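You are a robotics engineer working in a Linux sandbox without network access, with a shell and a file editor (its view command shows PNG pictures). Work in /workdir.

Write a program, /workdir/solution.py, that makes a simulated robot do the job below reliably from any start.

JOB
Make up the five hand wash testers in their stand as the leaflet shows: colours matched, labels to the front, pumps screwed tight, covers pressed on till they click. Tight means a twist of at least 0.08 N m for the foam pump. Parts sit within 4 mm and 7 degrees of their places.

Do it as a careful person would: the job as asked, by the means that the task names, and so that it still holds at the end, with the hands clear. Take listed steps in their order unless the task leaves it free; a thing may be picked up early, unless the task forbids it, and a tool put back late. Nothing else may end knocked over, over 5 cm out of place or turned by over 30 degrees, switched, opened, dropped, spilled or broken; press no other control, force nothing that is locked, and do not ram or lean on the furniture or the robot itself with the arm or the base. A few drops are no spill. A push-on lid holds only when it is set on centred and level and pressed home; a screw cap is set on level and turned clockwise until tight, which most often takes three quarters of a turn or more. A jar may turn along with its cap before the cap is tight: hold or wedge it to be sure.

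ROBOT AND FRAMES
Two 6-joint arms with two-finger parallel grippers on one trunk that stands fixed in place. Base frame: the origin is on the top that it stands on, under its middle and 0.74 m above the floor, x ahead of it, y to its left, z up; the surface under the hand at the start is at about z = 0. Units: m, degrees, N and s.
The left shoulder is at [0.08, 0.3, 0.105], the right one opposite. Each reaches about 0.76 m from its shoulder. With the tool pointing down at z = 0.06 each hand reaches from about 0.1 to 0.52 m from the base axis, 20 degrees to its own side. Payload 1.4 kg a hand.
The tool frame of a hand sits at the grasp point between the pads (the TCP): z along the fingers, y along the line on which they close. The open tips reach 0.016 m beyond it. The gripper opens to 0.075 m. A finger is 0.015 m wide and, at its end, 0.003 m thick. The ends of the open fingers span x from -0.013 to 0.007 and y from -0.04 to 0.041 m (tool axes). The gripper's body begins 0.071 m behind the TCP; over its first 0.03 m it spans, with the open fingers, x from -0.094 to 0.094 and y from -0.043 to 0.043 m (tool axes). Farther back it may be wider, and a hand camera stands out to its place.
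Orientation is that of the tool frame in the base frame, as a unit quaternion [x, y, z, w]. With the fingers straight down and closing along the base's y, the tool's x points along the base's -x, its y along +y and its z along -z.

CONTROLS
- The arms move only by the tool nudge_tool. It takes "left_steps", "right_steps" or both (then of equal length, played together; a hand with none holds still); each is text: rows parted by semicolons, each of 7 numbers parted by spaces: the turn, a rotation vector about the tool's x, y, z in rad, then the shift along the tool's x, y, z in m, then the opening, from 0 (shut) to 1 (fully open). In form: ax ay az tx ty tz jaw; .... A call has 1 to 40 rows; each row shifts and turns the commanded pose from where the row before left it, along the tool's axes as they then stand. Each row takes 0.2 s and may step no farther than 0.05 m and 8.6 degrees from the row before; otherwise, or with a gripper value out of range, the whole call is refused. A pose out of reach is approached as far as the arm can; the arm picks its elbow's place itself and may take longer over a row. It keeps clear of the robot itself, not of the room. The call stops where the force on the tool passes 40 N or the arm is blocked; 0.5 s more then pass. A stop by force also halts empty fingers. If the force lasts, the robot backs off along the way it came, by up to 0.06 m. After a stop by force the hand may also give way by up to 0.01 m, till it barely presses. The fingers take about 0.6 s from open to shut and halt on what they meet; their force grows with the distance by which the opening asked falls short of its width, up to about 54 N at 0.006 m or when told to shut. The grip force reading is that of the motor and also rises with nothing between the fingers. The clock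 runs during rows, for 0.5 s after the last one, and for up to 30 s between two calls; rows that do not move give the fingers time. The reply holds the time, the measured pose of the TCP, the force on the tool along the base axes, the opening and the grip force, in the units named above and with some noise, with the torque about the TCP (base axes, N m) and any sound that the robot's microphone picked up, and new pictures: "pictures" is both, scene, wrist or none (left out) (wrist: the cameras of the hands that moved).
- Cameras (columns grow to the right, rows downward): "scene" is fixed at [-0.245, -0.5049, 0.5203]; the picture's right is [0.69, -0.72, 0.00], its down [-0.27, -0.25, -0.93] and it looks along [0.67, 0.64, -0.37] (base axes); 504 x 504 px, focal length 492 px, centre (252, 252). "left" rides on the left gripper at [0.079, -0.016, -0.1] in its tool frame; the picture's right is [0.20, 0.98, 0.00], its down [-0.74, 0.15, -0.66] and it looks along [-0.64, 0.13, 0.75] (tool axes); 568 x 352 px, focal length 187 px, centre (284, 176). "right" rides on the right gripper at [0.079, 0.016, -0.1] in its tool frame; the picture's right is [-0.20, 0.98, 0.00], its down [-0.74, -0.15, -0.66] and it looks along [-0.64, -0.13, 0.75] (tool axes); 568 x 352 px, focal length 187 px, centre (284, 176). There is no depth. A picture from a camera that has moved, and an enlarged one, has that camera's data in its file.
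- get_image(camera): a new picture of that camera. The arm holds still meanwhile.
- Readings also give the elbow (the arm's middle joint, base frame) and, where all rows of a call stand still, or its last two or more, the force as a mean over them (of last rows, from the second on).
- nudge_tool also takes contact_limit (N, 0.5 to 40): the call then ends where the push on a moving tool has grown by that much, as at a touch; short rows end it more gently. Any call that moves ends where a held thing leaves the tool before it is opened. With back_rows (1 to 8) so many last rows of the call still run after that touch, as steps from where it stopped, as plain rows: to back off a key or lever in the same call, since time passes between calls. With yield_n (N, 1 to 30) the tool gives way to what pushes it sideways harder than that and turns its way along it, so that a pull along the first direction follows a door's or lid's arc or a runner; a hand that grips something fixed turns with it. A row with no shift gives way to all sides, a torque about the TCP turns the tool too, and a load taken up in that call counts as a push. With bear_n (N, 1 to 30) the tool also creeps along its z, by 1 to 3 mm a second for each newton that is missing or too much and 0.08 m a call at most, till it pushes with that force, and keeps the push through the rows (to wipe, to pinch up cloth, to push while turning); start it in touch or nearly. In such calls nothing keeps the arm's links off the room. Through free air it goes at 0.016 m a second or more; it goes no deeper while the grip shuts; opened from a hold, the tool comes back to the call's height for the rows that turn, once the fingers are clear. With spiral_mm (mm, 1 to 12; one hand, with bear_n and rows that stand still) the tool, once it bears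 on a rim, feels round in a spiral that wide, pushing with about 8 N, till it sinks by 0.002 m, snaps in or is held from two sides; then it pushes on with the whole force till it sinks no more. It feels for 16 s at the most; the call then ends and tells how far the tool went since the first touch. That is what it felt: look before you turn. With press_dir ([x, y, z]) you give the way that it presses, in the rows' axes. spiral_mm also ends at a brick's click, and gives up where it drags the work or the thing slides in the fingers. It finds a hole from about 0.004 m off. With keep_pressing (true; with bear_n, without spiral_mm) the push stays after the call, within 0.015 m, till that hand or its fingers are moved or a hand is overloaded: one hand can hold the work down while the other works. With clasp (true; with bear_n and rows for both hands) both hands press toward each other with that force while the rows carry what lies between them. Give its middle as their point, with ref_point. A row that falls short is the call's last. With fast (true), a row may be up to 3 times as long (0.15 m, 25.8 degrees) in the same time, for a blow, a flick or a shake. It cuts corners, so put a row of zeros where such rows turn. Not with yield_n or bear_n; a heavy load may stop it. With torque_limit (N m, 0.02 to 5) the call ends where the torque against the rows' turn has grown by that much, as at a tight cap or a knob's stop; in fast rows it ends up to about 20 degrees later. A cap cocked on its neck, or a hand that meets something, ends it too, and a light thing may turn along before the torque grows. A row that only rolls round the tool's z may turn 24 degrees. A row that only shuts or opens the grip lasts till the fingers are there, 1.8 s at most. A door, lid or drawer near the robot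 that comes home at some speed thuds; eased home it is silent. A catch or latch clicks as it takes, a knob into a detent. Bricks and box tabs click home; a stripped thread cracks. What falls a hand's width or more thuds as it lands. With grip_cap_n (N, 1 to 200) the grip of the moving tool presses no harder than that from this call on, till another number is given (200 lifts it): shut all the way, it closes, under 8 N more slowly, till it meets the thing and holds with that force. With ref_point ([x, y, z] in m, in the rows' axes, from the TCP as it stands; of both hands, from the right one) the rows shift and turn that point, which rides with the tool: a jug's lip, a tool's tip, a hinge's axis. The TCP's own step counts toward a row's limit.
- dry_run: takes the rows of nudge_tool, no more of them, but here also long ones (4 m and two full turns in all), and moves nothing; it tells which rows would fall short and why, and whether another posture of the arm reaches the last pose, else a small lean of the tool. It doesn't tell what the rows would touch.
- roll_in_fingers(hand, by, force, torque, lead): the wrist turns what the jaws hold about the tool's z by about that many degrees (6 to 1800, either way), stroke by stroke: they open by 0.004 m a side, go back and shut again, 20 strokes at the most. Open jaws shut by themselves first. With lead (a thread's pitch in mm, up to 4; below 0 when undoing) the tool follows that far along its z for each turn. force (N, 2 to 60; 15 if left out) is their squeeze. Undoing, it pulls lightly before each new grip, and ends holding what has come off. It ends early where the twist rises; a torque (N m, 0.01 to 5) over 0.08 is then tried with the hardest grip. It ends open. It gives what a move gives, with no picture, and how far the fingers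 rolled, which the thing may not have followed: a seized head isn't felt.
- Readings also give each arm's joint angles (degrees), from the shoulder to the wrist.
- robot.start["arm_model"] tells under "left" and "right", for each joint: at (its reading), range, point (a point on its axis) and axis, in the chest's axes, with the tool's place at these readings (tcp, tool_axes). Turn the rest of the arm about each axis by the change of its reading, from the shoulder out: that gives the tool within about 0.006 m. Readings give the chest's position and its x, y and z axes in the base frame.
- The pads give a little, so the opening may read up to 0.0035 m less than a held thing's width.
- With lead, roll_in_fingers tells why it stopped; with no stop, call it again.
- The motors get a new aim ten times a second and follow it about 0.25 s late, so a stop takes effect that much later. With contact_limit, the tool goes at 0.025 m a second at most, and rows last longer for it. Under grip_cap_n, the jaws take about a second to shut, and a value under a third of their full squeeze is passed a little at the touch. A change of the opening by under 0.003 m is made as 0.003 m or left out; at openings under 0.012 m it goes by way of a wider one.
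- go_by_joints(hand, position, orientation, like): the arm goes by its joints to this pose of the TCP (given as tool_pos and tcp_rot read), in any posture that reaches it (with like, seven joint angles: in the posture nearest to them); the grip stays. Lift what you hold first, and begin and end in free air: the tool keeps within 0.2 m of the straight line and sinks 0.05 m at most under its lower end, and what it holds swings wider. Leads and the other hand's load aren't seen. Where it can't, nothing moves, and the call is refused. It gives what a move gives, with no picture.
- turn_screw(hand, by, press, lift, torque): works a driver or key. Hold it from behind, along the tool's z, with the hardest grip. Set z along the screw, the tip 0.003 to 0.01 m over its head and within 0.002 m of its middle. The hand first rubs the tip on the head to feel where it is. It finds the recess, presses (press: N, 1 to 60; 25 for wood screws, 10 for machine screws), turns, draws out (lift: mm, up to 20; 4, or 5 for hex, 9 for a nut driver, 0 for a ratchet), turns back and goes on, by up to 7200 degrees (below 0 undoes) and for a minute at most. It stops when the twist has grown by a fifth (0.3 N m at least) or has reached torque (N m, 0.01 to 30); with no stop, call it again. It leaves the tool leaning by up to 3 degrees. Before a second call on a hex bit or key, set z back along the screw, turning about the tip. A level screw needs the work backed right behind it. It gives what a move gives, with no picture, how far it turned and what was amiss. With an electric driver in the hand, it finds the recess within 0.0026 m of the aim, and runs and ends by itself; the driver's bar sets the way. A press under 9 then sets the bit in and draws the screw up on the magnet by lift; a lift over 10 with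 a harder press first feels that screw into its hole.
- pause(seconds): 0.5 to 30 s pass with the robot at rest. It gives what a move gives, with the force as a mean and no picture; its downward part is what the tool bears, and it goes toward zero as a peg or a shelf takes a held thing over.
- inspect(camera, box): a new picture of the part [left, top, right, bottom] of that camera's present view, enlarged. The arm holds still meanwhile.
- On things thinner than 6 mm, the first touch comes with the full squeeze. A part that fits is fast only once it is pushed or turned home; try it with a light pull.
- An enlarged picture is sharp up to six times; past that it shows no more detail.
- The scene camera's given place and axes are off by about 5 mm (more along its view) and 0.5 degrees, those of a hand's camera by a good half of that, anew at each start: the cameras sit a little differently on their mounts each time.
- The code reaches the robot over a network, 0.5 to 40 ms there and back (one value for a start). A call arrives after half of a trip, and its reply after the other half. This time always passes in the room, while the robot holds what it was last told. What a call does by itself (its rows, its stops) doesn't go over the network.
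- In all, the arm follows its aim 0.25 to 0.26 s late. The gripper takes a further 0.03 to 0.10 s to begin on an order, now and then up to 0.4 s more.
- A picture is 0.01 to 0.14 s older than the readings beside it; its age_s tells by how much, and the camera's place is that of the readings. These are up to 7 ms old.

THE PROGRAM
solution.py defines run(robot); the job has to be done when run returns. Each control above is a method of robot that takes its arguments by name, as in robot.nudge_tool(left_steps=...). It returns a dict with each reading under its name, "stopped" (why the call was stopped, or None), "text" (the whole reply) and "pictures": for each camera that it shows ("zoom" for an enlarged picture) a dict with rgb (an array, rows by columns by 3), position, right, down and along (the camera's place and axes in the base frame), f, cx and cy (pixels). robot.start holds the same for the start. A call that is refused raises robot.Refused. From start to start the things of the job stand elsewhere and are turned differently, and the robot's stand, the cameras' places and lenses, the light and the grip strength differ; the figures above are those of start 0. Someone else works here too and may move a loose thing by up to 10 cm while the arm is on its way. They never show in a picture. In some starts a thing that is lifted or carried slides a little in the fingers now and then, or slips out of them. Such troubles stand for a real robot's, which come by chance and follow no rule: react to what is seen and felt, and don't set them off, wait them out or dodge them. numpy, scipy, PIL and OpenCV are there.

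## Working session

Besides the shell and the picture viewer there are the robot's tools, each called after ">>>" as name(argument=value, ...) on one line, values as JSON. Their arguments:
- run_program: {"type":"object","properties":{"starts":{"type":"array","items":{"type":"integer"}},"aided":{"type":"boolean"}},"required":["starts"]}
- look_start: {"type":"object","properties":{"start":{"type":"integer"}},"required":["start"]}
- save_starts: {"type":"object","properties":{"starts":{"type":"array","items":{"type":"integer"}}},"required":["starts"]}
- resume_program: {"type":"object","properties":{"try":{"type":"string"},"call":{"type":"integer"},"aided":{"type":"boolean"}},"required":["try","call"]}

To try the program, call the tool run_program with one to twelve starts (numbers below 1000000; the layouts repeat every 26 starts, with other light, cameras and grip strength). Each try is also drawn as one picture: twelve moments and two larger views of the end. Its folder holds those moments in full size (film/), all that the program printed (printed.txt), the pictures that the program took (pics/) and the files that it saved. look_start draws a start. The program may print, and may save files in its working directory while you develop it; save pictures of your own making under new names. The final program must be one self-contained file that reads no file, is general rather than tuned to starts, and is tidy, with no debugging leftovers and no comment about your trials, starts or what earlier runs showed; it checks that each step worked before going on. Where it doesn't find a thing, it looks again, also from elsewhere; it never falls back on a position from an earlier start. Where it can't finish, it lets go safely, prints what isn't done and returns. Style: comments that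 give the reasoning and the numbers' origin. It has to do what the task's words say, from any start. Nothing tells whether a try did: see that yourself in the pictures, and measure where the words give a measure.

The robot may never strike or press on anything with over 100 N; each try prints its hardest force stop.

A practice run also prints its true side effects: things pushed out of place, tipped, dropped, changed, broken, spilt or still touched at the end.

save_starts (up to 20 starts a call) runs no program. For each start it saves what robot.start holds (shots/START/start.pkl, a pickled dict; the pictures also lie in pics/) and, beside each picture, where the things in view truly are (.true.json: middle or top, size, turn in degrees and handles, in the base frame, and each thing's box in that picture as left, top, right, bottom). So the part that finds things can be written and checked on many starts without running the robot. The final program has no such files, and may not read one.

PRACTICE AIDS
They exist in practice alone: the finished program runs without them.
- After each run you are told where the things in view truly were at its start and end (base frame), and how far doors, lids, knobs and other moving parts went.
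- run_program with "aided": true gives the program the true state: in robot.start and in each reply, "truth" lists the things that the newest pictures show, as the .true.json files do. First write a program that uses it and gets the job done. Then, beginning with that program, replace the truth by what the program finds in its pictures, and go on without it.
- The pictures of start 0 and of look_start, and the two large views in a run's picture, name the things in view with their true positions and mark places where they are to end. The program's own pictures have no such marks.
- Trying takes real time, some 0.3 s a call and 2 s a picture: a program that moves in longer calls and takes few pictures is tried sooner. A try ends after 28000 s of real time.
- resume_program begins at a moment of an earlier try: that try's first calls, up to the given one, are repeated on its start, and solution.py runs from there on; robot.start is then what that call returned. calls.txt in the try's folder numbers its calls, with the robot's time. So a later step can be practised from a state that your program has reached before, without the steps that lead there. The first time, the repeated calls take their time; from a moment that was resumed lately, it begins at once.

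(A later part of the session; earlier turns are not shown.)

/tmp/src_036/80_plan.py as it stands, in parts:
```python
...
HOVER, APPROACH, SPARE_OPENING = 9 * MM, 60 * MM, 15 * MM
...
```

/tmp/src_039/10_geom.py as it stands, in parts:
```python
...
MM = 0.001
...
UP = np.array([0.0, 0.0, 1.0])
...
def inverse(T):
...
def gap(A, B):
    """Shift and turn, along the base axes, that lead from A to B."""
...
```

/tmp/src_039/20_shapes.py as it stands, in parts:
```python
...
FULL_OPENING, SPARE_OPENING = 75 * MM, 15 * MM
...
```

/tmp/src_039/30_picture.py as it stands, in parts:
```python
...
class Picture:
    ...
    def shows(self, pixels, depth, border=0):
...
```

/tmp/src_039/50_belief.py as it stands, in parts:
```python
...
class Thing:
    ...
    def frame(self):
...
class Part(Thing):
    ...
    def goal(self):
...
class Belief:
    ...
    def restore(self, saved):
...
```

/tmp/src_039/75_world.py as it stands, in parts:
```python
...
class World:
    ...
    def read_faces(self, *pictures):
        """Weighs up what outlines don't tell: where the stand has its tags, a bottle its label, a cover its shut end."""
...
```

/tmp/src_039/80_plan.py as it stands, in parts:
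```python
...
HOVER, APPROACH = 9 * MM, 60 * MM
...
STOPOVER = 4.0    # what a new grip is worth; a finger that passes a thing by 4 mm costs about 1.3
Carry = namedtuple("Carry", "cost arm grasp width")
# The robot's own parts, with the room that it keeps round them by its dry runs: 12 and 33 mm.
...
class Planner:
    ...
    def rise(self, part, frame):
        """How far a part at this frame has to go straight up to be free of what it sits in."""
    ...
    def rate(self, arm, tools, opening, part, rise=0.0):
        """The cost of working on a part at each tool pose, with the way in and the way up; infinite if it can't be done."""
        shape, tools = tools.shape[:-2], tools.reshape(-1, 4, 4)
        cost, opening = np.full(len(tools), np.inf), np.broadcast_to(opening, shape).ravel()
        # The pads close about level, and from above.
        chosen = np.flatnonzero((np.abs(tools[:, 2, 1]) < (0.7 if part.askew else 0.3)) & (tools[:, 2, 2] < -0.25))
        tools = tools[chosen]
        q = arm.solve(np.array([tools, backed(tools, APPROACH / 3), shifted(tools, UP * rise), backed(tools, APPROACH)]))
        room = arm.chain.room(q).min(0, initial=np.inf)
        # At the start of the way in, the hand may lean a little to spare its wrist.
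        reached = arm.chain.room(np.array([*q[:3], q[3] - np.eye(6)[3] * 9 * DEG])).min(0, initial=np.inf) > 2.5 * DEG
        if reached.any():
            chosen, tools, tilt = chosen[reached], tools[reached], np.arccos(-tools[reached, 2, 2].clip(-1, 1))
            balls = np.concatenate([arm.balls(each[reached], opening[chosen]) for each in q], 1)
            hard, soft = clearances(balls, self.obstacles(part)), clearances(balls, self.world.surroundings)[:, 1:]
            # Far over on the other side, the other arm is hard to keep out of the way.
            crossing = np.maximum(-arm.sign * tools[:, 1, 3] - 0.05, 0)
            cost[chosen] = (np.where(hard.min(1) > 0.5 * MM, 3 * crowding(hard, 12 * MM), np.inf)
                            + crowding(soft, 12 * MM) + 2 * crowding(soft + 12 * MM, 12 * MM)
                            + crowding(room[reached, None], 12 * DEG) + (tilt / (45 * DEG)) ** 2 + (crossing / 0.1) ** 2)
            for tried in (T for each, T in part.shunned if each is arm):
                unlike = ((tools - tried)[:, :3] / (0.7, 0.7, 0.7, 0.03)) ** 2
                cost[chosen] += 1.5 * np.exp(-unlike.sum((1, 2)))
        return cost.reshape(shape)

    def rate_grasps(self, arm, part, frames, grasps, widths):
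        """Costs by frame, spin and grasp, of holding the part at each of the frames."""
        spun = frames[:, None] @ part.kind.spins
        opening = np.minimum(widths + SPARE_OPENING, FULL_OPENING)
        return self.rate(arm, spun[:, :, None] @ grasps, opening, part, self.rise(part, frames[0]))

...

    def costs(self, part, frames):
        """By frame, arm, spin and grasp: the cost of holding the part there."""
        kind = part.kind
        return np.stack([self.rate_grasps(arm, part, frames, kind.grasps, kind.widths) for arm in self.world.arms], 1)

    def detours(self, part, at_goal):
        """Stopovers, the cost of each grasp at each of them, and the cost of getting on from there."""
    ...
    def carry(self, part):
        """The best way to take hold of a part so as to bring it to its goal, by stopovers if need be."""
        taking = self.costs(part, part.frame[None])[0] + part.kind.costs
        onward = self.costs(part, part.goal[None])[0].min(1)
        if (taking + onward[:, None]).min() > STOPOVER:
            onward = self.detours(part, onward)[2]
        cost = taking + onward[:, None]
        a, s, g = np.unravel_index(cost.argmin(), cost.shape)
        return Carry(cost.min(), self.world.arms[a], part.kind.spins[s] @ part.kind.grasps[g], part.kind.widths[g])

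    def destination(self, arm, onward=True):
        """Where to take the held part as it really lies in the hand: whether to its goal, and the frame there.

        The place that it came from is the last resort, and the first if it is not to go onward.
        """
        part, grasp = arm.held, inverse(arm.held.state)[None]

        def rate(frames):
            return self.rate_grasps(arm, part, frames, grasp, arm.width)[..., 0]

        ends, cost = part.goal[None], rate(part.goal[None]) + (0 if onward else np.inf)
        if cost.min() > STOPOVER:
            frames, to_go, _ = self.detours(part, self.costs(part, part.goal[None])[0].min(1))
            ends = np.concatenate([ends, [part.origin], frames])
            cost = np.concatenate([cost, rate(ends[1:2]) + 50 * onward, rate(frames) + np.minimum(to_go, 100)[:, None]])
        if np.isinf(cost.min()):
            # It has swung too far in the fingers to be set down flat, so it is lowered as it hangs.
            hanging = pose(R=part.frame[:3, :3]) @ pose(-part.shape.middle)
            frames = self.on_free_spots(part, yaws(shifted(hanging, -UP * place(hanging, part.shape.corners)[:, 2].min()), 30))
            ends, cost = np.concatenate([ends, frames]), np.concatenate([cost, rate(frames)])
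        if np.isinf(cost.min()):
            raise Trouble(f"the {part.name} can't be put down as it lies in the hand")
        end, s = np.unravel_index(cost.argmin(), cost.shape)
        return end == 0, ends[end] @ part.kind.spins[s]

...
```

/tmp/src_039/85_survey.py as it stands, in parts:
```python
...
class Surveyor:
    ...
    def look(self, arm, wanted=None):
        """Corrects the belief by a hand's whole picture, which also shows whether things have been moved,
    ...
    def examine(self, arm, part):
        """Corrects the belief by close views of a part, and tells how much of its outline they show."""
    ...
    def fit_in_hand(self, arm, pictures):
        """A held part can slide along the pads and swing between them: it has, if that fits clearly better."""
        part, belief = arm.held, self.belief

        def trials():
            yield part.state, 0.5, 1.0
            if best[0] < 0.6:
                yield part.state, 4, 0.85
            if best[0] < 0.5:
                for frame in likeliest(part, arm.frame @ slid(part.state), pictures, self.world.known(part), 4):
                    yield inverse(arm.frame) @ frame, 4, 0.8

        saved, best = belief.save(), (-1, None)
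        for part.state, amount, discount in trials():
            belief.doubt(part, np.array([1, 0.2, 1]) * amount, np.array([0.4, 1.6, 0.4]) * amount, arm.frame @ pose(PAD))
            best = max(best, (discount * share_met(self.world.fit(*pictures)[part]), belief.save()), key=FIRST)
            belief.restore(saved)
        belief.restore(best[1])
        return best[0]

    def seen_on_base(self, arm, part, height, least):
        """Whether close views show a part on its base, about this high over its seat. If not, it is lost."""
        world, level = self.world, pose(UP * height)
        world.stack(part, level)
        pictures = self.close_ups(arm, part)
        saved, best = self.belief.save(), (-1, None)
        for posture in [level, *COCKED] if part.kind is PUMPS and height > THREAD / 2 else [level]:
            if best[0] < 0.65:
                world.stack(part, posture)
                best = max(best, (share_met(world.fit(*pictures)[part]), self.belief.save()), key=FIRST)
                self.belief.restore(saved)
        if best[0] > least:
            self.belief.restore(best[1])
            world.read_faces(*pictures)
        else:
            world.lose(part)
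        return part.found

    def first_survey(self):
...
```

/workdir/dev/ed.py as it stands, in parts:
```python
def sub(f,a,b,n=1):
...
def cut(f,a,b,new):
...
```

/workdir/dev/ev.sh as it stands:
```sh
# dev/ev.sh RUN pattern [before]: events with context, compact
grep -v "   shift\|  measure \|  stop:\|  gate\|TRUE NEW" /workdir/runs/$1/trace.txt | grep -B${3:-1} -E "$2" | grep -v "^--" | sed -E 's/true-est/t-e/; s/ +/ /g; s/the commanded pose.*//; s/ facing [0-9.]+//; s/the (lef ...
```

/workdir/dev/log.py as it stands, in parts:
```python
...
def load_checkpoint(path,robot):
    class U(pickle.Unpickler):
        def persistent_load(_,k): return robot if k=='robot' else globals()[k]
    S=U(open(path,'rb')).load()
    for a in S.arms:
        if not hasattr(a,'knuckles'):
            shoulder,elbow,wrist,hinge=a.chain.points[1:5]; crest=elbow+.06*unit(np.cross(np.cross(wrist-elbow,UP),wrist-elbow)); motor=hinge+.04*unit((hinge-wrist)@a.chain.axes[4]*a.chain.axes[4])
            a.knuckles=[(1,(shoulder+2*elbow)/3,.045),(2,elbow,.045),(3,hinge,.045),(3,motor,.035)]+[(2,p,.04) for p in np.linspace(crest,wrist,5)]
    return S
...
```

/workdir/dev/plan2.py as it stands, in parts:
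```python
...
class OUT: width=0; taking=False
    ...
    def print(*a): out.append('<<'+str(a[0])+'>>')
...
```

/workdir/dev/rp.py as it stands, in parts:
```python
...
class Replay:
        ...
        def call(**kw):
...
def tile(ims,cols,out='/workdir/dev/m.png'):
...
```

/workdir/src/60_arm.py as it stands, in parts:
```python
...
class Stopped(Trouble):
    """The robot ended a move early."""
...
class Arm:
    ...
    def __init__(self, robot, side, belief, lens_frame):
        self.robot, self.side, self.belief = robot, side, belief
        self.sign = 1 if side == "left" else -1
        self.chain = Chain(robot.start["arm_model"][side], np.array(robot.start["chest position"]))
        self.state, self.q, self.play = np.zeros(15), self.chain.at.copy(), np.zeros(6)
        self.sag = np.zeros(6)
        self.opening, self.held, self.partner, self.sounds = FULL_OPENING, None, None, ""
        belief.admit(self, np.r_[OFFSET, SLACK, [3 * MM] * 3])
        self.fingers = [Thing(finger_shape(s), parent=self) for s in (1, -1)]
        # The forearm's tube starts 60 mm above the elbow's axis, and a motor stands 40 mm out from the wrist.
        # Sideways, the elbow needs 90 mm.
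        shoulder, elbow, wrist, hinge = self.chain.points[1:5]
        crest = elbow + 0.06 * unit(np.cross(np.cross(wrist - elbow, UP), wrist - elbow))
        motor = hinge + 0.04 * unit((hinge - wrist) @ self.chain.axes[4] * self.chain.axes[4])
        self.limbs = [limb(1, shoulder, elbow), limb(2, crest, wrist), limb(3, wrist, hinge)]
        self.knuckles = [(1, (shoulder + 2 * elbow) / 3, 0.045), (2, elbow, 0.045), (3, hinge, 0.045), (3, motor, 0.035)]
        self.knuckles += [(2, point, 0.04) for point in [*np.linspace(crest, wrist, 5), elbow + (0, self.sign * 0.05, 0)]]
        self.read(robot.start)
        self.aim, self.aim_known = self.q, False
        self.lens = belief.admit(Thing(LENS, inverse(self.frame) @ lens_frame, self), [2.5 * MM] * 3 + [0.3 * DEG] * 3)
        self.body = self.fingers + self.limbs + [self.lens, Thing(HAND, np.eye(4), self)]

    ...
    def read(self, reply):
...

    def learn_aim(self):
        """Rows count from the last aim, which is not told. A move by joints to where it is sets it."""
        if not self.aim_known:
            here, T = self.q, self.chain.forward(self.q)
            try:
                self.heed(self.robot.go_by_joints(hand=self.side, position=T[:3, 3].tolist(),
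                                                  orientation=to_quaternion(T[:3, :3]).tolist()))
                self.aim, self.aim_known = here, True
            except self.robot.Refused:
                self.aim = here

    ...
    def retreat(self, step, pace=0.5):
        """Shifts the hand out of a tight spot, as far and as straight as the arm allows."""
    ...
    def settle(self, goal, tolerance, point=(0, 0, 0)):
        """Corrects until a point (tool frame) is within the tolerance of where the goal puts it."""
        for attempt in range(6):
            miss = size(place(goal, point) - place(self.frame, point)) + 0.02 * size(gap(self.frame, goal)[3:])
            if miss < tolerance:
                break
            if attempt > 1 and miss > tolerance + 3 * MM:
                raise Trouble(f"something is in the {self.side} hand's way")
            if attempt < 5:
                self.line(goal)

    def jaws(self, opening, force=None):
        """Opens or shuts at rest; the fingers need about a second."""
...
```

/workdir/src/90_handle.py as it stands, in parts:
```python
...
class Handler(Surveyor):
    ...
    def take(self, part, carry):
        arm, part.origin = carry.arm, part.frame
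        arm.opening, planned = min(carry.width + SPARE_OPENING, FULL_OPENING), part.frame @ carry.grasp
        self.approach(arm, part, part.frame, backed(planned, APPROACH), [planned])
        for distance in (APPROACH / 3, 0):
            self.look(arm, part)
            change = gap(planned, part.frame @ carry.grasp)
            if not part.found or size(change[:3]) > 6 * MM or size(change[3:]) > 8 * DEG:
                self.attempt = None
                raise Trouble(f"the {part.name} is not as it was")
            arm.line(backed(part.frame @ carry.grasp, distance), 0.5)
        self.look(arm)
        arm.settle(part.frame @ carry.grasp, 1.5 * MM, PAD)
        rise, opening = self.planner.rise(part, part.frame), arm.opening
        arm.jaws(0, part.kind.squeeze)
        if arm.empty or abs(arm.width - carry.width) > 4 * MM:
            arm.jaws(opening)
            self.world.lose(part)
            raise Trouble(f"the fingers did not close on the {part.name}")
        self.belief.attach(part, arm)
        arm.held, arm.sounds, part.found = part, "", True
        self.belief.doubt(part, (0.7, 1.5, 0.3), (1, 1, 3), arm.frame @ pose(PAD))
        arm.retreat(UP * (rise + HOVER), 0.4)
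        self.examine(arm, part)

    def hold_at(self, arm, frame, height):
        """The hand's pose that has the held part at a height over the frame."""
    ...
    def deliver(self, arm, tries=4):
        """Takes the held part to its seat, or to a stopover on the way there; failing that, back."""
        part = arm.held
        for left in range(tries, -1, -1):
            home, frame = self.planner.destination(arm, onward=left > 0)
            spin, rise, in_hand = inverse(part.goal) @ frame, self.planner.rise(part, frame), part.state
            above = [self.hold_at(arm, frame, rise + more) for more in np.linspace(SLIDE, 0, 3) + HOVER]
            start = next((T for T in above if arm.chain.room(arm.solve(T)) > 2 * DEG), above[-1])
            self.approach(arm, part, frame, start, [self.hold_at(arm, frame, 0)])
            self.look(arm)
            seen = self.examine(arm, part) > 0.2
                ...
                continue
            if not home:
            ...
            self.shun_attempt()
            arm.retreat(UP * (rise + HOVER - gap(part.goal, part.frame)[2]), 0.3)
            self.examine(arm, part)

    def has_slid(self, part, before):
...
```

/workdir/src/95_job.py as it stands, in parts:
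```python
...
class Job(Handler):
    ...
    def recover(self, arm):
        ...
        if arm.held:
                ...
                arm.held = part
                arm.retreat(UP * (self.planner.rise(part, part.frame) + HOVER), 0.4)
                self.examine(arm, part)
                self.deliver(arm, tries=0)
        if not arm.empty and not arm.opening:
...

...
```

View /workdir/dev/m.png

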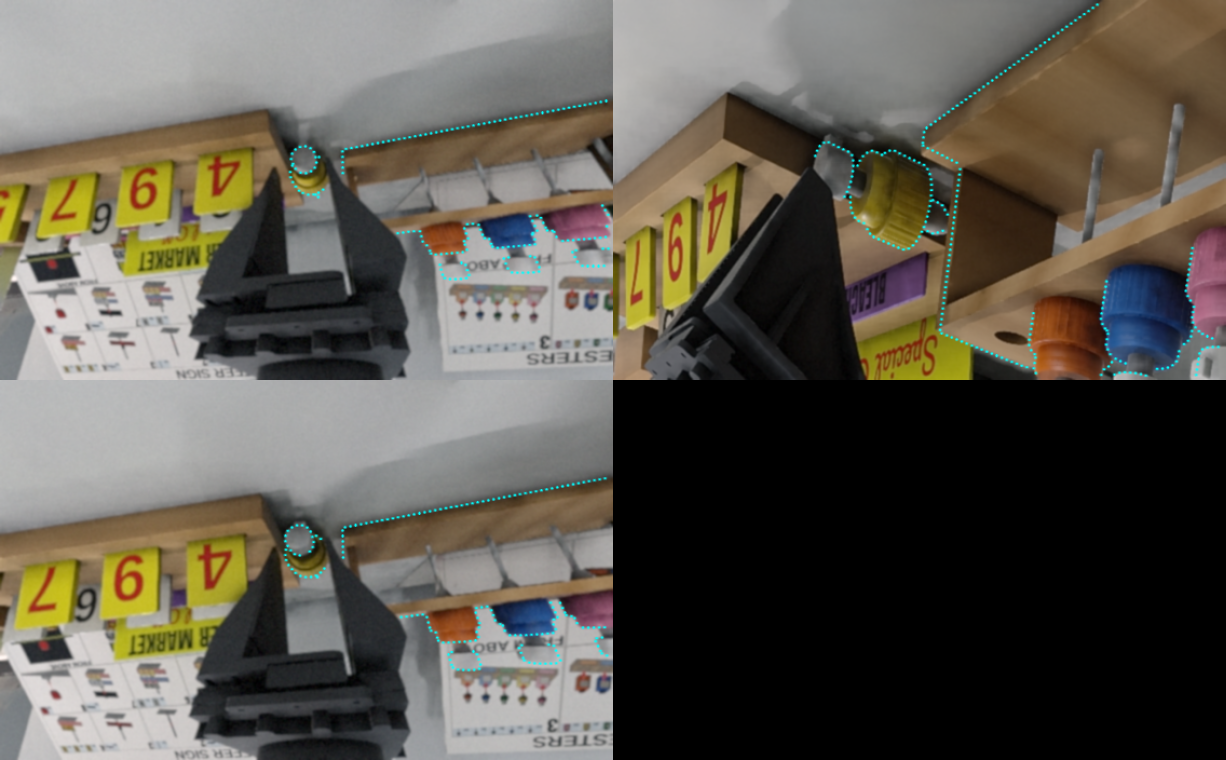

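```bash
cd /workdir && for r in runs/03[2-9]_start*; do s=${r##*start}; l=$((s%26)); grep -A6 -E "TAKE .* pump .*lean (8|9|10|11)[0-9] " $r/trace.txt 2>/dev/null | grep -E "TAKE .* pump|!!|held|slid" | head -4 | sed -E 's/^ *[0-9]+s c[0-9]+ +//; s/true-est.*//; s/facing [0-9.]+//; s/TAKE [a-z]+ pump //; s/ +/ /g; s/; the comm.*//; s/the (left|right) arm stopped: stopped in//' | tr '\n' '|' | cut -c1-250 | awk -v p="$s L$l" 'NF{print p, $0}'; done; sed -n 95,194p src/20_shapes.py
```

```text
57 L5 right cost 16.2 w 4 tilt 23 lean 107 [453.9, -174.5, 38.0] |held 3.1 share 0.73 -0.4 -0.9 1.4 / -0.1 1.4 0.4 |right cost 8.0 w 33 tilt 35 lean 105 [233.4, -266.7, 34.7] |held 32.3 share 0.48 1.0 -0.4 0.7 / 0.1 1.4 0.1 |
58 L6 right cost 15.3 w 4 tilt 22 lean 106 [431.0, -295.1, 35.4] |held 3.0 share 0.8 0.0 -0.6 -0.3 / 0.0 0.7 0.1 |right cost 5.1 w 33 tilt 36 lean 106 [102.4, -63.2, 35.8] |held 32.5 share 0.72 -0.4 -0.4 0.4 / 0.0 0.2 -0.6 |
61 L9 right cost 21.9 w 19 tilt 41 lean 101 [400.6, -219.9, 29.6] |!! follow the right arm was held up|right cost 24.1 w 33 tilt 34 lean 101 [400.9, -219.4, 29.5] |slid -0.2 -0.6 -0.2 / 0.3 -3.5 1.9 share 0.74 |
65 L13 left cost 11.6 w 4 tilt 15 lean 107 [464.6, 68.7, 36.0] |held 3.1 share 0.69 0.4 0.1 0.9 / -0.1 -0.7 0.1 |
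66 L14 right cost 13.3 w 4 tilt 14 lean 108 [313.8, -261.6, 37.8] |slid -1.1 0.7 0.1 / -0.0 0.2 -0.1 share 0.28 |held 2.9 share 0.28 -0.8 -0.1 -0.1 / 0.4 0.5 0.1 |left cost 4.6 w 33 tilt 36 lean 106 [396.2, 35.0, 36.4] |
79 L1 right cost 13.7 w 4 tilt 28 lean 103 [555.8, -238.0, 32.8] |held 3.1 share 0.8 -0.3 0.0 -0.3 / -0.1 -1.1 0.2 |right cost 4.7 w 33 tilt 33 lean 103 [324.8, -274.8, 33.1] |held 32.5 share 0.55 0.8 -0.4 1.0 / 0.0 1.4 0.4 |
80 L2 right cost 15.0 w 4 tilt 21 lean 105 [452.1, -290.9, 34.8] |held 3.1 share 0.7 -0.2 -0.6 -0.0 / 0.1 0.4 0.4 |right cost 5.8 w 33 tilt 37 lean 107 [104.8, -59.7, 38.4] |held 32.5 share 0.65 -0.5 -0.4 0.6 / -0.3 -0.9 -0.6 |
82 L4 right cost 17.8 w 33 tilt 14 lean 106 [428.4, -203.0, 33.6] |slid 2.3 -0.4 1.0 / 0.0 2.0 1.0 share 0.4 |held 31.9 share 0.4 2.5 -0.5 0.8 / 0.2 2.1 1.0 |right cost 7.1 w 33 tilt 36 lean 106 [338.3, -212.6, 35.0] |
86 L8 right cost 21.2 w 4 tilt 21 lean 91 [535.2, -294.4, 18.0] |held 3.1 share 0.7 -0.3 -0.2 0.8 / 0.2 -0.0 0.3 |right cost 5.5 w 33 tilt 37 lean 107 [103.7, -27.8, 37.4] |held 32.3 share 0.63 -0.0 -0.3 0.4 / 0.0 -0.3 0.4 |
89 L11 right cost 13.7 w 4 tilt 16 lean 106 [493.5, -224.6, 37.0] |held 3.2 share 0.76 -0.0 -0.7 1.3 / -0.0 0.9 0.8 |left cost 6.4 w 33 tilt 45 lean 105 [268.1, -222.1, 33.7] |held 32.4 share 0.57 0.1 -0.6 0.2 / 0.0 0.3 2.2 |
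91 L13 left cost 11.6 w 4 tilt 15 lean 107 [464.0, 69.4, 35.9] |held 3.0 share 0.73 0.7 0.2 2.4 / -0.2 -0.4 -0.3 |right cost 4.4 w 33 tilt 35 lean 105 [142.9, -1.8, 34.4] |held 32.3 share 0.62 1.6 -0.4 0.2 / -0.1 1.1 -1.6 |
93 L15 right cost 14.0 w 19 tilt 23 lean 93 [420.0, -214.4, 20.4] |slid -0.2 -0.5 -0.1 / -0.2 -0.4 5.4 share 0.67 |held 20.0 share 0.67 0.1 -1.5 0.7 / -0.5 -0.1 5.2 |
120 L16 right cost 10.1 w 33 tilt 5 lean 105 [310.1, -144.0, 35.0] |held 32.0 share 0.67 -0.3 -0.1 -0.2 / -0.1 0.9 0.2 |right cost 5.6 w 33 tilt 36 lean 106 [317.9, -63.9, 37.0] |held 32.2 share 0.7 1.0 0.1 0.9 / 0.1 -0.1 0.5 |
121 L17 right cost 13.3 w 33 tilt 15 lean 90 [412.8, 118.4, 17.1] |held 32.3 share 0.64 -0.2 -0.1 0.6 / 0.3 0.0 -0.5 |slid 1.9 0.0 1.2 / -0.0 4.4 2.3 share 0.42 |right cost 8.7 w 33 tilt 44 lean 104 [113.1, -53.2, 34.0] |
123 L19 right cost 9.1 w 33 tilt 43 lean 101 [495.3, -272.8, 30.3] |!! take something is in the right hand's way|right cost 10.6 w 33 tilt 43 lean 101 [495.4, -272.5, 30.2] |!! take something is in the right hand's way|
124 L20 right cost 12.6 w 4 tilt 16 lean 106 [521.3, -265.2, 35.6] |held 3.0 share 0.74 0.7 -0.1 -0.0 / -0.0 0.6 0.0 |right cost 4.9 w 33 tilt 35 lean 105 [270.5, -320.5, 34.6] |held 32.2 share 0.54 -0.8 0.2 -0.3 / -0.1 1.3 0.5 |
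125 L21 right cost 3.4 w 33 tilt 36 lean 96 [117.7, -132.3, 23.4] |!! take the green pump is not as it was|right cost 4.4 w 33 tilt 34 lean 104 [120.0, -133.6, 34.0] |held 32.0 share 0.52 -1.6 0.7 -1.3 / -0.0 3.0 0.2 |
128 L24 right cost 12.9 w 4 tilt 21 lean 105 [505.4, -233.7, 34.5] |held 3.1 share 0.73 0.2 -0.5 1.0 / 0.2 0.2 0.5 |!! send DROP yellow pump|right cost 11.7 w 33 tilt 39 lean 106 [421.0, -281.0, 35.9] |
129 L25 left cost 12.1 w 19 tilt 33 lean 103 [320.0, -69.0, 31.9] |slid 1.4 -2.0 0.9 / -0.0 -0.1 0.3 share 0.41 |held 17.0 share 0.41 0.3 -1.5 1.1 / -0.2 -0.5 0.1 |slid 0.8 -0.3 -0.6 / 1.4 0.8 -3.7 share 0.68 |
HAND = Shape([block(None, (-95, 7), (-48, 48), (-110, -70)), turned(None, (-175, 30), (-94, 30), at=(-44, 0, 0))])
LENS = Shape([block(None, (-16, 16), (-16, 16), (-30, 2))])
FULL_OPENING, SPARE_OPENING = 75 * MM, 15 * MM


def finger_shape(side):
    cuts = [[(x, side * y, z) for x, y in ((FINGER_FRONT, 0), (FINGER_FRONT, thick), (back, 0), (back, 1.75))]
            for z, back, thick in FINGER]
    return Shape([Solid(look, np.array(a + b) * MM) for look, a, b in zip(("dark", "dark", None, None), cuts, cuts[1:])])


def shut_hand():
    """Balls that fill the shut hand: x, y, z, radius, and the side to which each goes as the hand opens.

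    The last one is the camera's, counted from its lens.
    """
    balls = []
    for z, count in ((13.5, 2), (7, 3), (0, 3), (-8, 3), (-17, 4), (-28, 4), (-42, 4), (-60, 5)):
        back, thick = (np.interp(-z, -FINGER[:, 0], column) for column in FINGER[:, 1:].T)
        radius = max(thick / 2, 2.0)
        balls += [(x, side * thick / 2, z, radius, side) for side in (1, -1)
                  for x in np.linspace(back + radius, FINGER_FRONT - radius, count)]
    balls += [(x, y, -86, 17, 0) for x in (-82, -56, -30, -6) for y in (-32, 0, 32)]
    balls += [(-44, 0, -120, 34, 0), (-44, 0, -160, 38, 0), (20, 0, -120, 14, 0), (55, 0, -118, 18, 0), (9, 0, -12, 23, 0)]
    return np.array(balls) * (MM, MM, MM, MM, 1)


def hand_balls(openings):
    """The hand's balls (x, y, z, radius) for each of the openings."""
    balls = np.tile(SHUT_HAND[:, :4], (len(openings), 1, 1))
    balls[..., 1] += np.outer(openings, SHUT_HAND[:, 4]) / 2
    return balls


SHUT_HAND = shut_hand()
DOWN = np.diag([-1.0, 1.0, -1.0])
PAD = np.array([0.0, 0.0, 8 * MM])    # the spot between the pads that goes onto a thing's axis
TIP_CORNERS = np.array([(-5.0, 0.0, 16.0), (7.0, 0.0, 16.0)]) * MM    # of the shut fingers' end


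def tool_pose(p, heading, tilt):
    """A pose whose fingers point down, tilted about the closing line toward the heading."""
    return pose(p, rot(UP * heading) @ rot((0, -tilt, 0)) @ DOWN)


def yaws(frame, step_deg, span_deg=360):
    """A frame turned about the upright through the base origin, in even steps."""
    return np.array([standing(0, 0, 0, a * DEG) @ frame for a in range(0, span_deg, step_deg)])


class Kind:
    """What bottles, pumps and covers each have in common (mm, degrees, N).

    holds: where the pads may close on it, the usual place first: height, heading, width, and a cost for a
    poor hold. A round thing has one heading and may be spun to any. rests: the ways in which it stands
    or lies, the proper one first: the usual hold's height then, and the turn. seat: its final height over its
    base's foot. gates: the heights over the seat at which it is checked on the way in, each with the sideways
    error allowed there, which is small just above a tight fit, and with the height over which it must have
    been caught on a rim.
    """

    def __init__(self, name, shape, holds, squeeze, rests, seat, gates):
        self.name, self.shape, self.squeeze = name, shape, squeeze
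        self.grip, self.seat, self.gates = UP * holds[0][0] * MM, seat * MM, np.multiply(gates, MM)
        self.rests = [pose(UP * height * MM, rot(np.multiply(turn, DEG))) @ pose(-self.grip) for height, *turn in rests]
        self.round = not any(hold[1] for hold in holds)
        self.spins = yaws(np.eye(4), 15 if self.round else 360)
        # A short thing can also come to stand on its head, and be taken by its two ends where it has rolled against something.
        short = shape.high[2] < FULL_OPENING - SPARE_OPENING
        holds = [(tool_pose(UP * height * MM, heading * DEG, tilt * DEG), width, cost)
                 for height, heading, width, cost in holds for tilt in range(-170, 181, 10) if short or abs(tilt) <= 140]
        holds += [(tool_pose(shape.middle, 0, tilt * DEG) @ standing(0, 0, 0, 90 * DEG), shape.high[2] / MM, 3)
                  for tilt in (-90, 90) if short]
        grasps, width, cost = map(np.array, zip(*holds))
        grasps = backed(grasps, PAD[2])
        # On a thin place the fingers must not meet a thicker one.
        balls = carried(grasps, hand_balls((width + 4) * MM)[:, :-1])
        free = np.array([(shape.distance(each[:, :3]) > each[:, 3]).all() for each in balls])
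        self.grasps, self.widths, self.costs = grasps[free], width[free] * MM, cost[free]


# The usual holds leave the fingertips clear of the stand, the rack's top and the pump's collar. A bottle in a
# tight corner is taken by its neck, which allows any heading, or near its foot if it has fallen over. A pump
# that lies too near something for a finger to pass its collar is taken by its head or its tube. It lies on the
# collar's upper edge and on its head, with the tube 16 degrees up.
BOTTLES = Kind("bottle", BOTTLE,
               holds=[(height, heading, 45.6 if heading % 180 else 31.7, cost)
                      for height, cost in ((52, 0), (22, 3)) for heading in range(0, 360, 90)]
               + [(84.5, heading, 22, 3.5) for heading in range(0, 360, 30)],
               squeeze=20, rests=[(52, 0, 0, 0), (16, 90, 0, 0), (23, 0, 90, 0)],
               seat=8, gates=[(33, 1, 60), (14, 4, 22), (0, 4, 9)])
PUMPS = Kind("pump", PUMP, holds=[(69.5, 0, 33.4, 0), (96.5, 0, 19, 5), (15, 0, 4, 3), (28, 0, 4, 3)],
             squeeze=15, rests=[(83.5, 0, 0, 0), (16.8, 0, 106, 0)],
             seat=16.5, gates=[(77, 2.5, 100), (17, 1, 22), (10, 5, 15)])
THREAD = 6 * MM    # how far a pump sinks from where its thread takes, in about two turns
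# A pump whose collar has caught on the neck's rim stands 11 mm high and leans by 9.5 degrees, about its chamber.
COCKED = yaws(pose(UP * 57 * MM, rot((0, 9.5 * DEG, 0))) @ pose(-UP * 46 * MM), 60)
COVERS = Kind("cover", COVER, holds=[(20, 0, 31, 0)],
              squeeze=8, rests=[(20, 0, 0, 0), (15.5, 0, 90, 0)],
              seat=74.4, gates=[(33, 1.3, 60), (13, 1, 19), (1, 4, 6)])
```

```bash
cd /workdir && CK=294 WANT="330 331 332" python3 dev/r2.py runs/039_start123 own "show(cols=3,w=330)" 2>&1 | tail -3; sed -n 1,95p src/20_shapes.py | grep -n "BOTTLE\b\|STAND\|PUMP =\|COVER =\|RACK" | head -20
```

```text
                   ~~~~^^^^^^^^^^^^^^^^^^^^^^^^^^^^^^^^^^^^^^^^^^^^^^^^^^^^^^^^^^^^^^^^^^^^^^^^^^^^^^^^^^^^^^^^^^^^^^^^^^^^^^^^^^^^^^^^^^^^^^^^^^^^^^^^^^^^^^^^^^^^^^^^^
  File "<string>", line 30, in tile
ValueError: max() iterable argument is empty
74:POCKET_PITCH, STAND_TOP = 76 * MM, 34 * MM
76:STAND = Shape([block("wood", (-195, 195), (-34.8, 34.8), (0, 34))],
77:              [np.array([(x + a * 23.8 * MM, b * 16.8 * MM, STAND_TOP) for a, b in ((1, 1), (-1, 1), (-1, -1), (1, -1))])
79:RACK = Shape([block("wood", (-125, 125), (-40, 40), (0, 6)), block("wood", (-125, 125), (-22, 22), (6, 72))])
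80:RACK_PITCH = 50 * MM
81:BOTTLE = Shape([turned("own", (0, 20.7, 13.6, 2.6), (2, 22.8, 15.7, 3.6), (70.5, 22.8, 15.7, 3.6),
85:PUMP = Shape([turned("white", (0, 2), (42, 2)), turned("white", (40, 2), (46, 6), (57.5, 6)),
89:COVER = Shape([turned("own", (0, 15.5), (33.5, 15.5), (34.2, 14.8))])
```

View /workdir/dev/m.png

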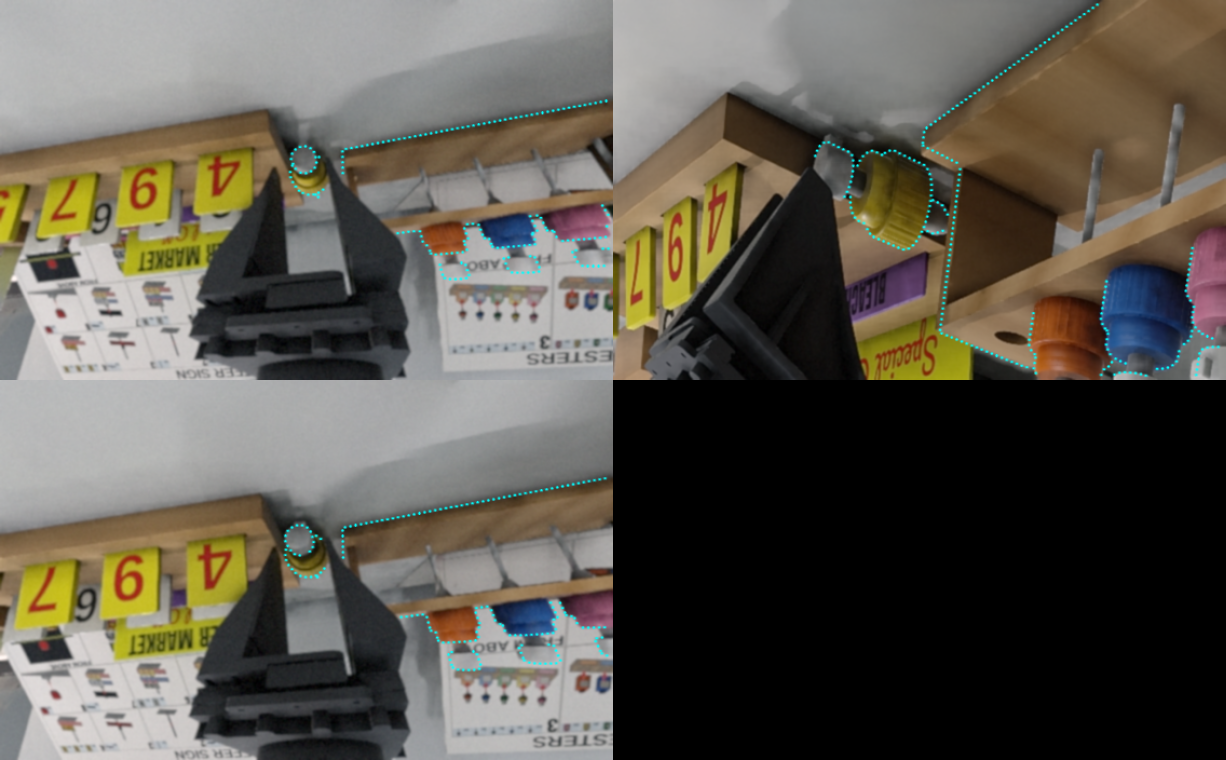

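```bash
cd /workdir && cat > dev/raw.py <<'E'
# dev/raw.py RUN w call... : raw pictures of calls
exec(open('/workdir/dev/rp.py').read())
R=Replay(sys.argv[1]); w=int(sys.argv[2]); base=int(R.resumed.split('/ck')[-1][:-4]) if R.resumed else 0
ims=[cv2.imread(f) for k in sys.argv[3:] for f in R.files[int(k)-base].values()]
ims=[(255*(i/255)**.7).astype(np.uint8) for i in ims]
tile([cv2.resize(i,None,fx=w/i.shape[0],fy=w/i.shape[0],interpolation=cv2.INTER_AREA) for i in ims],2 if len(ims)<=4 else 3)
E
python3 dev/raw.py runs/039_start123 260 315 327 329 331
```

```text
(no output)
```

View /workdir/dev/m.png

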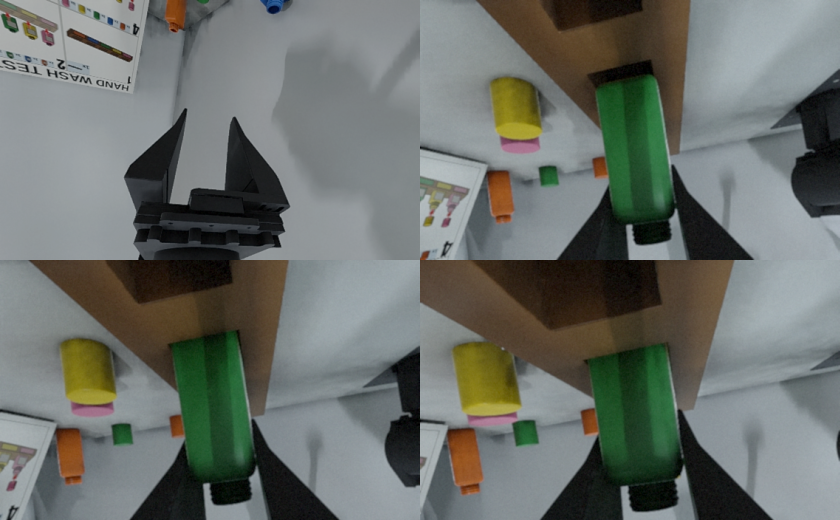

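```bash
cd /workdir && cat dev/ed.py | head -20; python3 - <<'E'
exec(open('dev/ed.py').read())
# sag
sub('60_arm.py','''            self.aim, self.aim_known = self.q, False
            raise Stopped(f"the {self.side} arm was held up")''','''            self.forget_aim()
            raise Stopped(f"the {self.side} arm was held up")''')
sub('60_arm.py','''                self.aim, self.aim_known = self.q, False
                raise Stopped(f"the {self.side} arm stopped''','''                self.forget_aim()
                raise Stopped(f"the {self.side} arm stopped''')
sub('60_arm.py','''        self.read(robot.start)
        self.aim, self.aim_known = self.q, False
''','''        self.read(robot.start)
        self.forget_aim()
''')
sub('60_arm.py','''        self.sag = np.zeros(6)
        self.opening, self.held, self.partner, self.sounds = FULL_OPENING, None, None, ""
''','''        self.opening, self.held, self.partner, self.sounds, self.free_at = FULL_OPENING, None, None, "", 0.0
''')
sub('60_arm.py','''    def learn_aim(self):''','''    def forget_aim(self):
        """After a touch, neither the aim nor what the joints have lately missed it by can be trusted."""
        self.aim, self.aim_known, self.sag = self.q, False, np.zeros(6)

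    def learn_aim(self):''')
sub('60_arm.py','''            if attempt > 1 and miss > tolerance + 3 * MM:
''','''            if attempt > 1 and miss > tolerance + 3 * MM:
                self.forget_aim()
''')
# narrow opening
sub('80_plan.py','"cost arm grasp width"','"cost arm grasp width opening"')
sub('80_plan.py','''    def rate_grasps(self, arm, part, frames, grasps, widths):
        """Costs by frame, spin and grasp, of holding the part at each of the frames."""
        spun = frames[:, None] @ part.kind.spins
        opening = np.minimum(widths + SPARE_OPENING, FULL_OPENING)
''','''    def rate_grasps(self, arm, part, frames, grasps, widths, spare=SPARE_OPENING):
        """Costs by frame, spin and grasp, of holding the part at each of the frames."""
        spun = frames[:, None] @ part.kind.spins
        opening = np.minimum(widths + spare, FULL_OPENING)
''')
sub('80_plan.py','''    def costs(self, part, frames):''','''    def costs(self, part, frames, spare=SPARE_OPENING):''')
sub('80_plan.py','''kind.grasps, kind.widths) for arm''','''kind.grasps, kind.widths, spare) for arm''')
cut('80_plan.py','''        taking = self.costs(part, part.frame[None])[0]''','''    def destination(''','''        kind, spares = part.kind, (SPARE_OPENING, SPARE_OPENING / 2)
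        # Where room is short, the fingers may come in with half of their usual spare opening.
        wide, snug = (self.costs(part, part.frame[None], spare)[0] + kind.costs for spare in spares)
        taking, onward = np.array([wide, snug + 1.5]), self.costs(part, part.goal[None])[0].min(1)
        if (taking + onward[:, None]).min() > STOPOVER:
            onward = self.detours(part, onward)[2]
        cost = taking + onward[:, None]
        o, a, s, g = np.unravel_index(cost.argmin(), cost.shape)
        return Carry(cost.min(), self.world.arms[a], kind.spins[s] @ kind.grasps[g], kind.widths[g], kind.widths[g] + spares[o])

''')
sub('80_plan.py','cost[chosen] += 1.5 * np.exp','cost[chosen] += 2.5 * np.exp')
sub('90_handle.py','''arm.opening, planned = min(carry.width + SPARE_OPENING, FULL_OPENING), part.frame @ carry.grasp''','''arm.opening, planned = carry.opening, part.frame @ carry.grasp''')
sub('90_handle.py','''        rise, opening = self.planner.rise(part, part.frame), arm.opening
        arm.jaws(0, part.kind.squeeze)''','''        arm.jaws(0, part.kind.squeeze)''')
sub('90_handle.py','arm.jaws(opening)','arm.jaws(carry.opening)')
sub('90_handle.py','''        arm.held, arm.sounds, part.found = part, "", True
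''','''        arm.held, arm.sounds, arm.free_at, part.found = part, "", 0.0, True
''')
sub('90_handle.py','''        arm.retreat(UP * (rise + HOVER), 0.4)
        self.examine(arm, part)

''','''        self.lift(arm)

    def lift(self, arm):
        """Draws the held part up out of what it sits in. Looks can deceive, so it goes at least as high as it came from."""
        part = arm.held
        arm.retreat(UP * max(self.planner.rise(part, part.frame) + HOVER, arm.free_at - arm.frame[2, 3]), 0.4)
        self.examine(arm, part)

''')
sub('90_handle.py','''            self.look(arm)
            seen = self.examine(arm, part) > 0.2
            if left''','''            arm.free_at = arm.frame[2, 3]
            self.look(arm)
            seen = self.examine(arm, part) > 0.2
            if left''')
sub('90_handle.py','''            arm.retreat(UP * (rise + HOVER - gap(part.goal, part.frame)[2]), 0.3)
            self.examine(arm, part)
''','''            self.lift(arm)
''')
sub('95_job.py','''                arm.retreat(UP * (self.planner.rise(part, part.frame) + HOVER), 0.4)
                self.examine(arm, part)
''','''                self.lift(arm)
''')
sub('85_survey.py','''        part, belief = arm.held, self.belief

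        def trials():''','''        part, belief = arm.held, self.belief
        # One that is part way into something is hardly free to swing, and less of it shows.
        trust = 0.5 if self.planner.rise(part, part.frame) > HOVER else 0.8

        def trials():''')
sub('85_survey.py','yield inverse(arm.frame) @ frame, 4, 0.8','yield inverse(arm.frame) @ frame, 4, trust')
sub('85_survey.py','''        if best[0] > least:
            self.belief.restore(best[1])
            world.read_faces(*pictures)
        else:''','''        self.belief.restore(best[1])
        # Lower than its seat it can't be, unless the base is not where it is taken to be.
        if best[0] > least and gap(part.goal, part.frame)[2] > -5 * MM:
            world.read_faces(*pictures)
        else:
            self.belief.restore(saved)''')
E
sed -i "s/        if not hasattr(a,'knuckles'):/        a.__dict__.setdefault('free_at',0.)\n        if len(getattr(a,'knuckles',[]))<10:/; s/+\[(2,p,.04) for p in np.linspace(crest,wrist,5)\]/+[(2,p,.04) for p in [*np.linspace(crest,wrist,5),elbow+(0,a.sign*.05,0)]]/" dev/log.py; grep -n "knuckles" dev/log.py | cut -c1-200; cat dev/plan2.py; grep -h "measure" runs/03[2-9]*/trace.txt | awk '{print $5,$6}' | sort -k2 -n | head -8
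```

```text
def sub(f,a,b,n=1):
    f='/workdir/src/'+f if '/' not in f else f
    s=open(f).read(); assert s.count(a)>=1,(f,a); open(f,'w').write(s.replace(a,b) if n==0 else s.replace(a,b,n))
def cut(f,a,b,new):
    f='/workdir/src/'+f if '/' not in f else f
    s=open(f).read(); i=s.index(a); j=s.index(b,i+1) if b else len(s); open(f,'w').write(s[:i]+new+s[j:])
34:        if len(getattr(a,'knuckles',[]))<10:
36:            a.knuckles=[(1,(shoulder+2*elbow)/3,.045),(2,elbow,.045),(3,hinge,.045),(3,motor,.035)]+[(2,p,.04) for p in [*np.linspace(crest,wrist,5),elbow+(0,a.sign*.05,0)]]
# offline: the whole job on an ideal robot, from survey beliefs (beliefs/bN.pkl) or true layouts
exec(open('/workdir/dev/rp.py').read()); exec(open('/workdir/dev/log.py').read())
from lay import truth
class R:
    class Refused(Exception): pass
def build(i):
    if os.path.exists(f'/workdir/beliefs/b{i}.pkl'):
        S=load_checkpoint(f'/workdir/beliefs/b{i}.pkl',R); S.__dict__.setdefault('parked',{a:a.eased(own_side(a,*PARKED)) for a in S.arms}); return S
    R.start=pickle.load(open(f'/workdir/shots/{i}/start.pkl','rb')); S=Job(R); W=S.world; T=truth(i)
    def of(n): return [t for t in T if t['name']==n]
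    s=of('tester stand')[0]; W.lay(W.stand,standing(*s['centre'][:2],0,s['yaw']*DEG),1,1)
    for p,t in zip(W.bottles,of('tester bottle')): W.lay(p,standing(*t['centre'][:2],0,t['yaw']*DEG),1,1)
    for p,t in zip(W.covers,of('pump cover')): W.lay(p,standing(*t['centre'][:2]),1,1)
    up=[t for t in of('foam pump') if t['tilt']<20]
    for p,t in zip(W.pumps,up): W.lay(p,standing(*t['centre'][:2],.014),1,1)
    if len(up)>=2:
        sp=np.array([t['centre'] for t in up])*(1,1,0); al=np.linalg.svd(sp-sp.mean(0))[2][0]; al*=np.sign(al[1]); top=sp[np.argmax(sp[:,1])]
        W.lay(W.rack,standing(*(top-al*.1),math.atan2(al[1],al[0])),1,1)
    global wall_seam
    wall_seam=lambda p,y: min(w for w in (.443,.493,.543,.62) if w>y+.018)
    S.planner.fence_in([])
    for a in S.arms: send(a,[S.parked[a]])
    return S
def send(s,aims,**k):
    q=s.aim=np.array(aims[-1]); T=s.chain.forward(q); r=dict(s.reply,stopped='torque' if 'torque_limit' in k else None); s.sag=np.zeros(6); s.sounds+='snap'*(s.held is None)
    r.update({f'{s.side}_joint angles':np.insert(np.degrees(q),2,0),f'{s.side}_tool_pos':T[:3,3],f'{s.side}_tcp_rot':to_quaternion(T[:3,:3]),f'{s.side}_width':s.opening or (OUT.width if s.held or OUT.taking else 0)}); s.read(r)
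Arm.send=send; Arm.learn_aim=Arm.rehearse=lambda *s:None
Job.look=Job.look_round=lambda *a,**k:None; Job.examine=lambda *a,**k:1.0
def measure(s,arm,p,g): s.world.stack(p,np.eye(4)); return 0
Job.measure=measure
class OUT: width=0; taking=False
def tilt(T): return round(math.degrees(math.acos(min(1,-T[2,2]))))
def hook(cls,name,pre=None,post=None):
    f=getattr(cls,name)
    def g(s,*a,**k):
        if pre: pre(s,*a,**k)
        r=f(s,*a,**k)
        if post: post(s,r,*a,**k)
        return r
    setattr(cls,name,g)
def t0(s,p,c):
    OUT.width=c.width; OUT.taking=True; T=p.frame@c.grasp; OUT.t=time.time()
    B=c.arm.balls(c.arm.solve(T)[None],c.width+SPARE_OPENING); hard=clearances(B,s.planner.obstacles(p)).min(); soft=clearances(B,s.world.surroundings)[0,1:]
    out.append(f"{p.kind.name[0]}{c.arm.side[0]}{c.cost:.1f}"+(f"[w{c.width/MM:.0f} z{place(c.grasp,PAD)[2]/MM:.0f} t{tilt(T)} roll{T[2,1]:.2f} hard{hard/MM:.0f} soft{np.round(soft/MM).astype(int)}]" if c.cost>2.5 else ''))
hook(Handler,'take',t0,lambda *a: setattr(OUT,'taking',False))
hook(Planner,'destination',post=lambda s,r,arm,*c,**k: out.append(f"->{mm(place(r[1],arm.held.kind.grip)[:2])}") if not r[0] else tilt(r[1]@inverse(arm.held.state))>35 and out.append(f"home t{tilt(r[1]@inverse(arm.held.state))}"))
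hook(Planner,'sweep',post=lambda s,r,p: out.append(f"s{len(r[1])}"))
for i in map(int,sys.argv[1:]):
    out=[]; print_=print; S=build(i); t=time.time()
    def print(*a): out.append('<<'+str(a[0])+'>>')
    if os.environ.get('ONLY'):
        for p in S.world.bottles+[p for p in S.world.pumps if p.upright]: S.world.stack(p,np.eye(4)); p.fast=True
        S.world.covers=[]
    S.work(); S.finish(); print=print_
    print(i,'%.0fs'%(time.time()-t),*out,flush=True)
bottle -7.2
cover -1.6
pump -1.5
cover -1.2
cover -1.2
pump -1.2
cover -1.1
pump -1.1
```

```bash
cd /workdir && grep -n -A8 "Lower than its seat" src/85_survey.py; sed -i 's/c.width+SPARE_OPENING)/c.opening)/; s/\[w{c.width\/MM:.0f} z/[w{c.width\/MM:.0f}+{(c.opening-c.width)\/MM:.0f} z/' dev/plan2.py; ls beliefs; (python3 dev/plan2.py $(seq 0 12) > /tmp/a.txt 2>&1 & python3 dev/plan2.py $(seq 13 25) > /tmp/b.txt 2>&1; wait); cat /tmp/a.txt /tmp/b.txt | python3 -c "
import sys,re
for l in sys.stdin:
    w=l.split(); print(w[0],w[1],[m for m in re.findall(r'[bpc][lr](?:[6-9]|\d\d)\.\d\[w\d+\+\d+',l)],re.findall(r'<<(?!All five)[^>]*>>',l)[:4])
"
```

```text
113:        # Lower than its seat it can't be, unless the base is not where it is taken to be.
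114-        if best[0] > least and gap(part.goal, part.frame)[2] > -5 * MM:
115-            world.read_faces(*pictures)
116-        else:
117-            self.belief.restore(saved)
118-            world.lose(part)
119-        return part.found
120-
121-    def first_survey(self):
b1.pkl
b11.pkl
b13.pkl
b14.pkl
b15.pkl
b19.pkl
b2.pkl
b20.pkl
b24.pkl
b4.pkl
b5.pkl
b6.pkl
b8.pkl
b9.pkl
0 39s ['bl6.9[w32+15'] []
1 31s ['pr13.6[w4+15'] []
2 23s ['pr14.9[w4+15'] []
3 28s ['bl9.5[w22+15', 'pr6.3[w33+15'] []
4 42s ['pr17.1[w33+15', 'pr6.9[w33+15'] []
5 31s ['pr16.3[w4+15', 'pr8.0[w33+15'] []
6 51s ['bl7.9[w46+15', 'br10.5[w22+15', 'pr16.2[w4+15'] []
7 26s [] ['<<Not done: orange bottle, orange cover, orange pump>>']
8 26s ['pr12.2[w19+15'] []
9 62s ['bl6.1[w46+15', 'bl13.8[w32+15', 'pr23.5[w33+8', 'pl6.0[w33+15'] []
10 45s [] []
11 35s ['bl8.3[w22+15', 'pr13.9[w4+15', 'pl6.2[w33+15'] []
12 39s ['bl10.9[w22+15'] []
13 59s ['bl6.5[w32+15', 'bl6.7[w32+15', 'pl11.7[w4+15'] []
14 28s ['pr18.1[w4+15', 'pl7.9[w33+15'] []
15 16s ['pr15.5[w19+15'] []
16 34s [] []
17 13s [] []
18 45s ['bl8.1[w32+15', 'bl12.3[w22+15'] ['<<Not done: blue cover, orange cover>>']
19 55s ['bl6.7[w46+15', 'pr14.6[w4+15', 'pr6.4[w33+15'] []
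20 41s ['bl6.1[w46+15', 'pr12.6[w4+15'] []
21 28s ['bl6.8[w22+15'] []
22 20s [] []
23 25s ['bl9.4[w22+15', 'pr6.2[w33+15'] []
24 33s ['pr13.0[w4+15'] []
25 32s ['bl11.1[w22+15'] []
```

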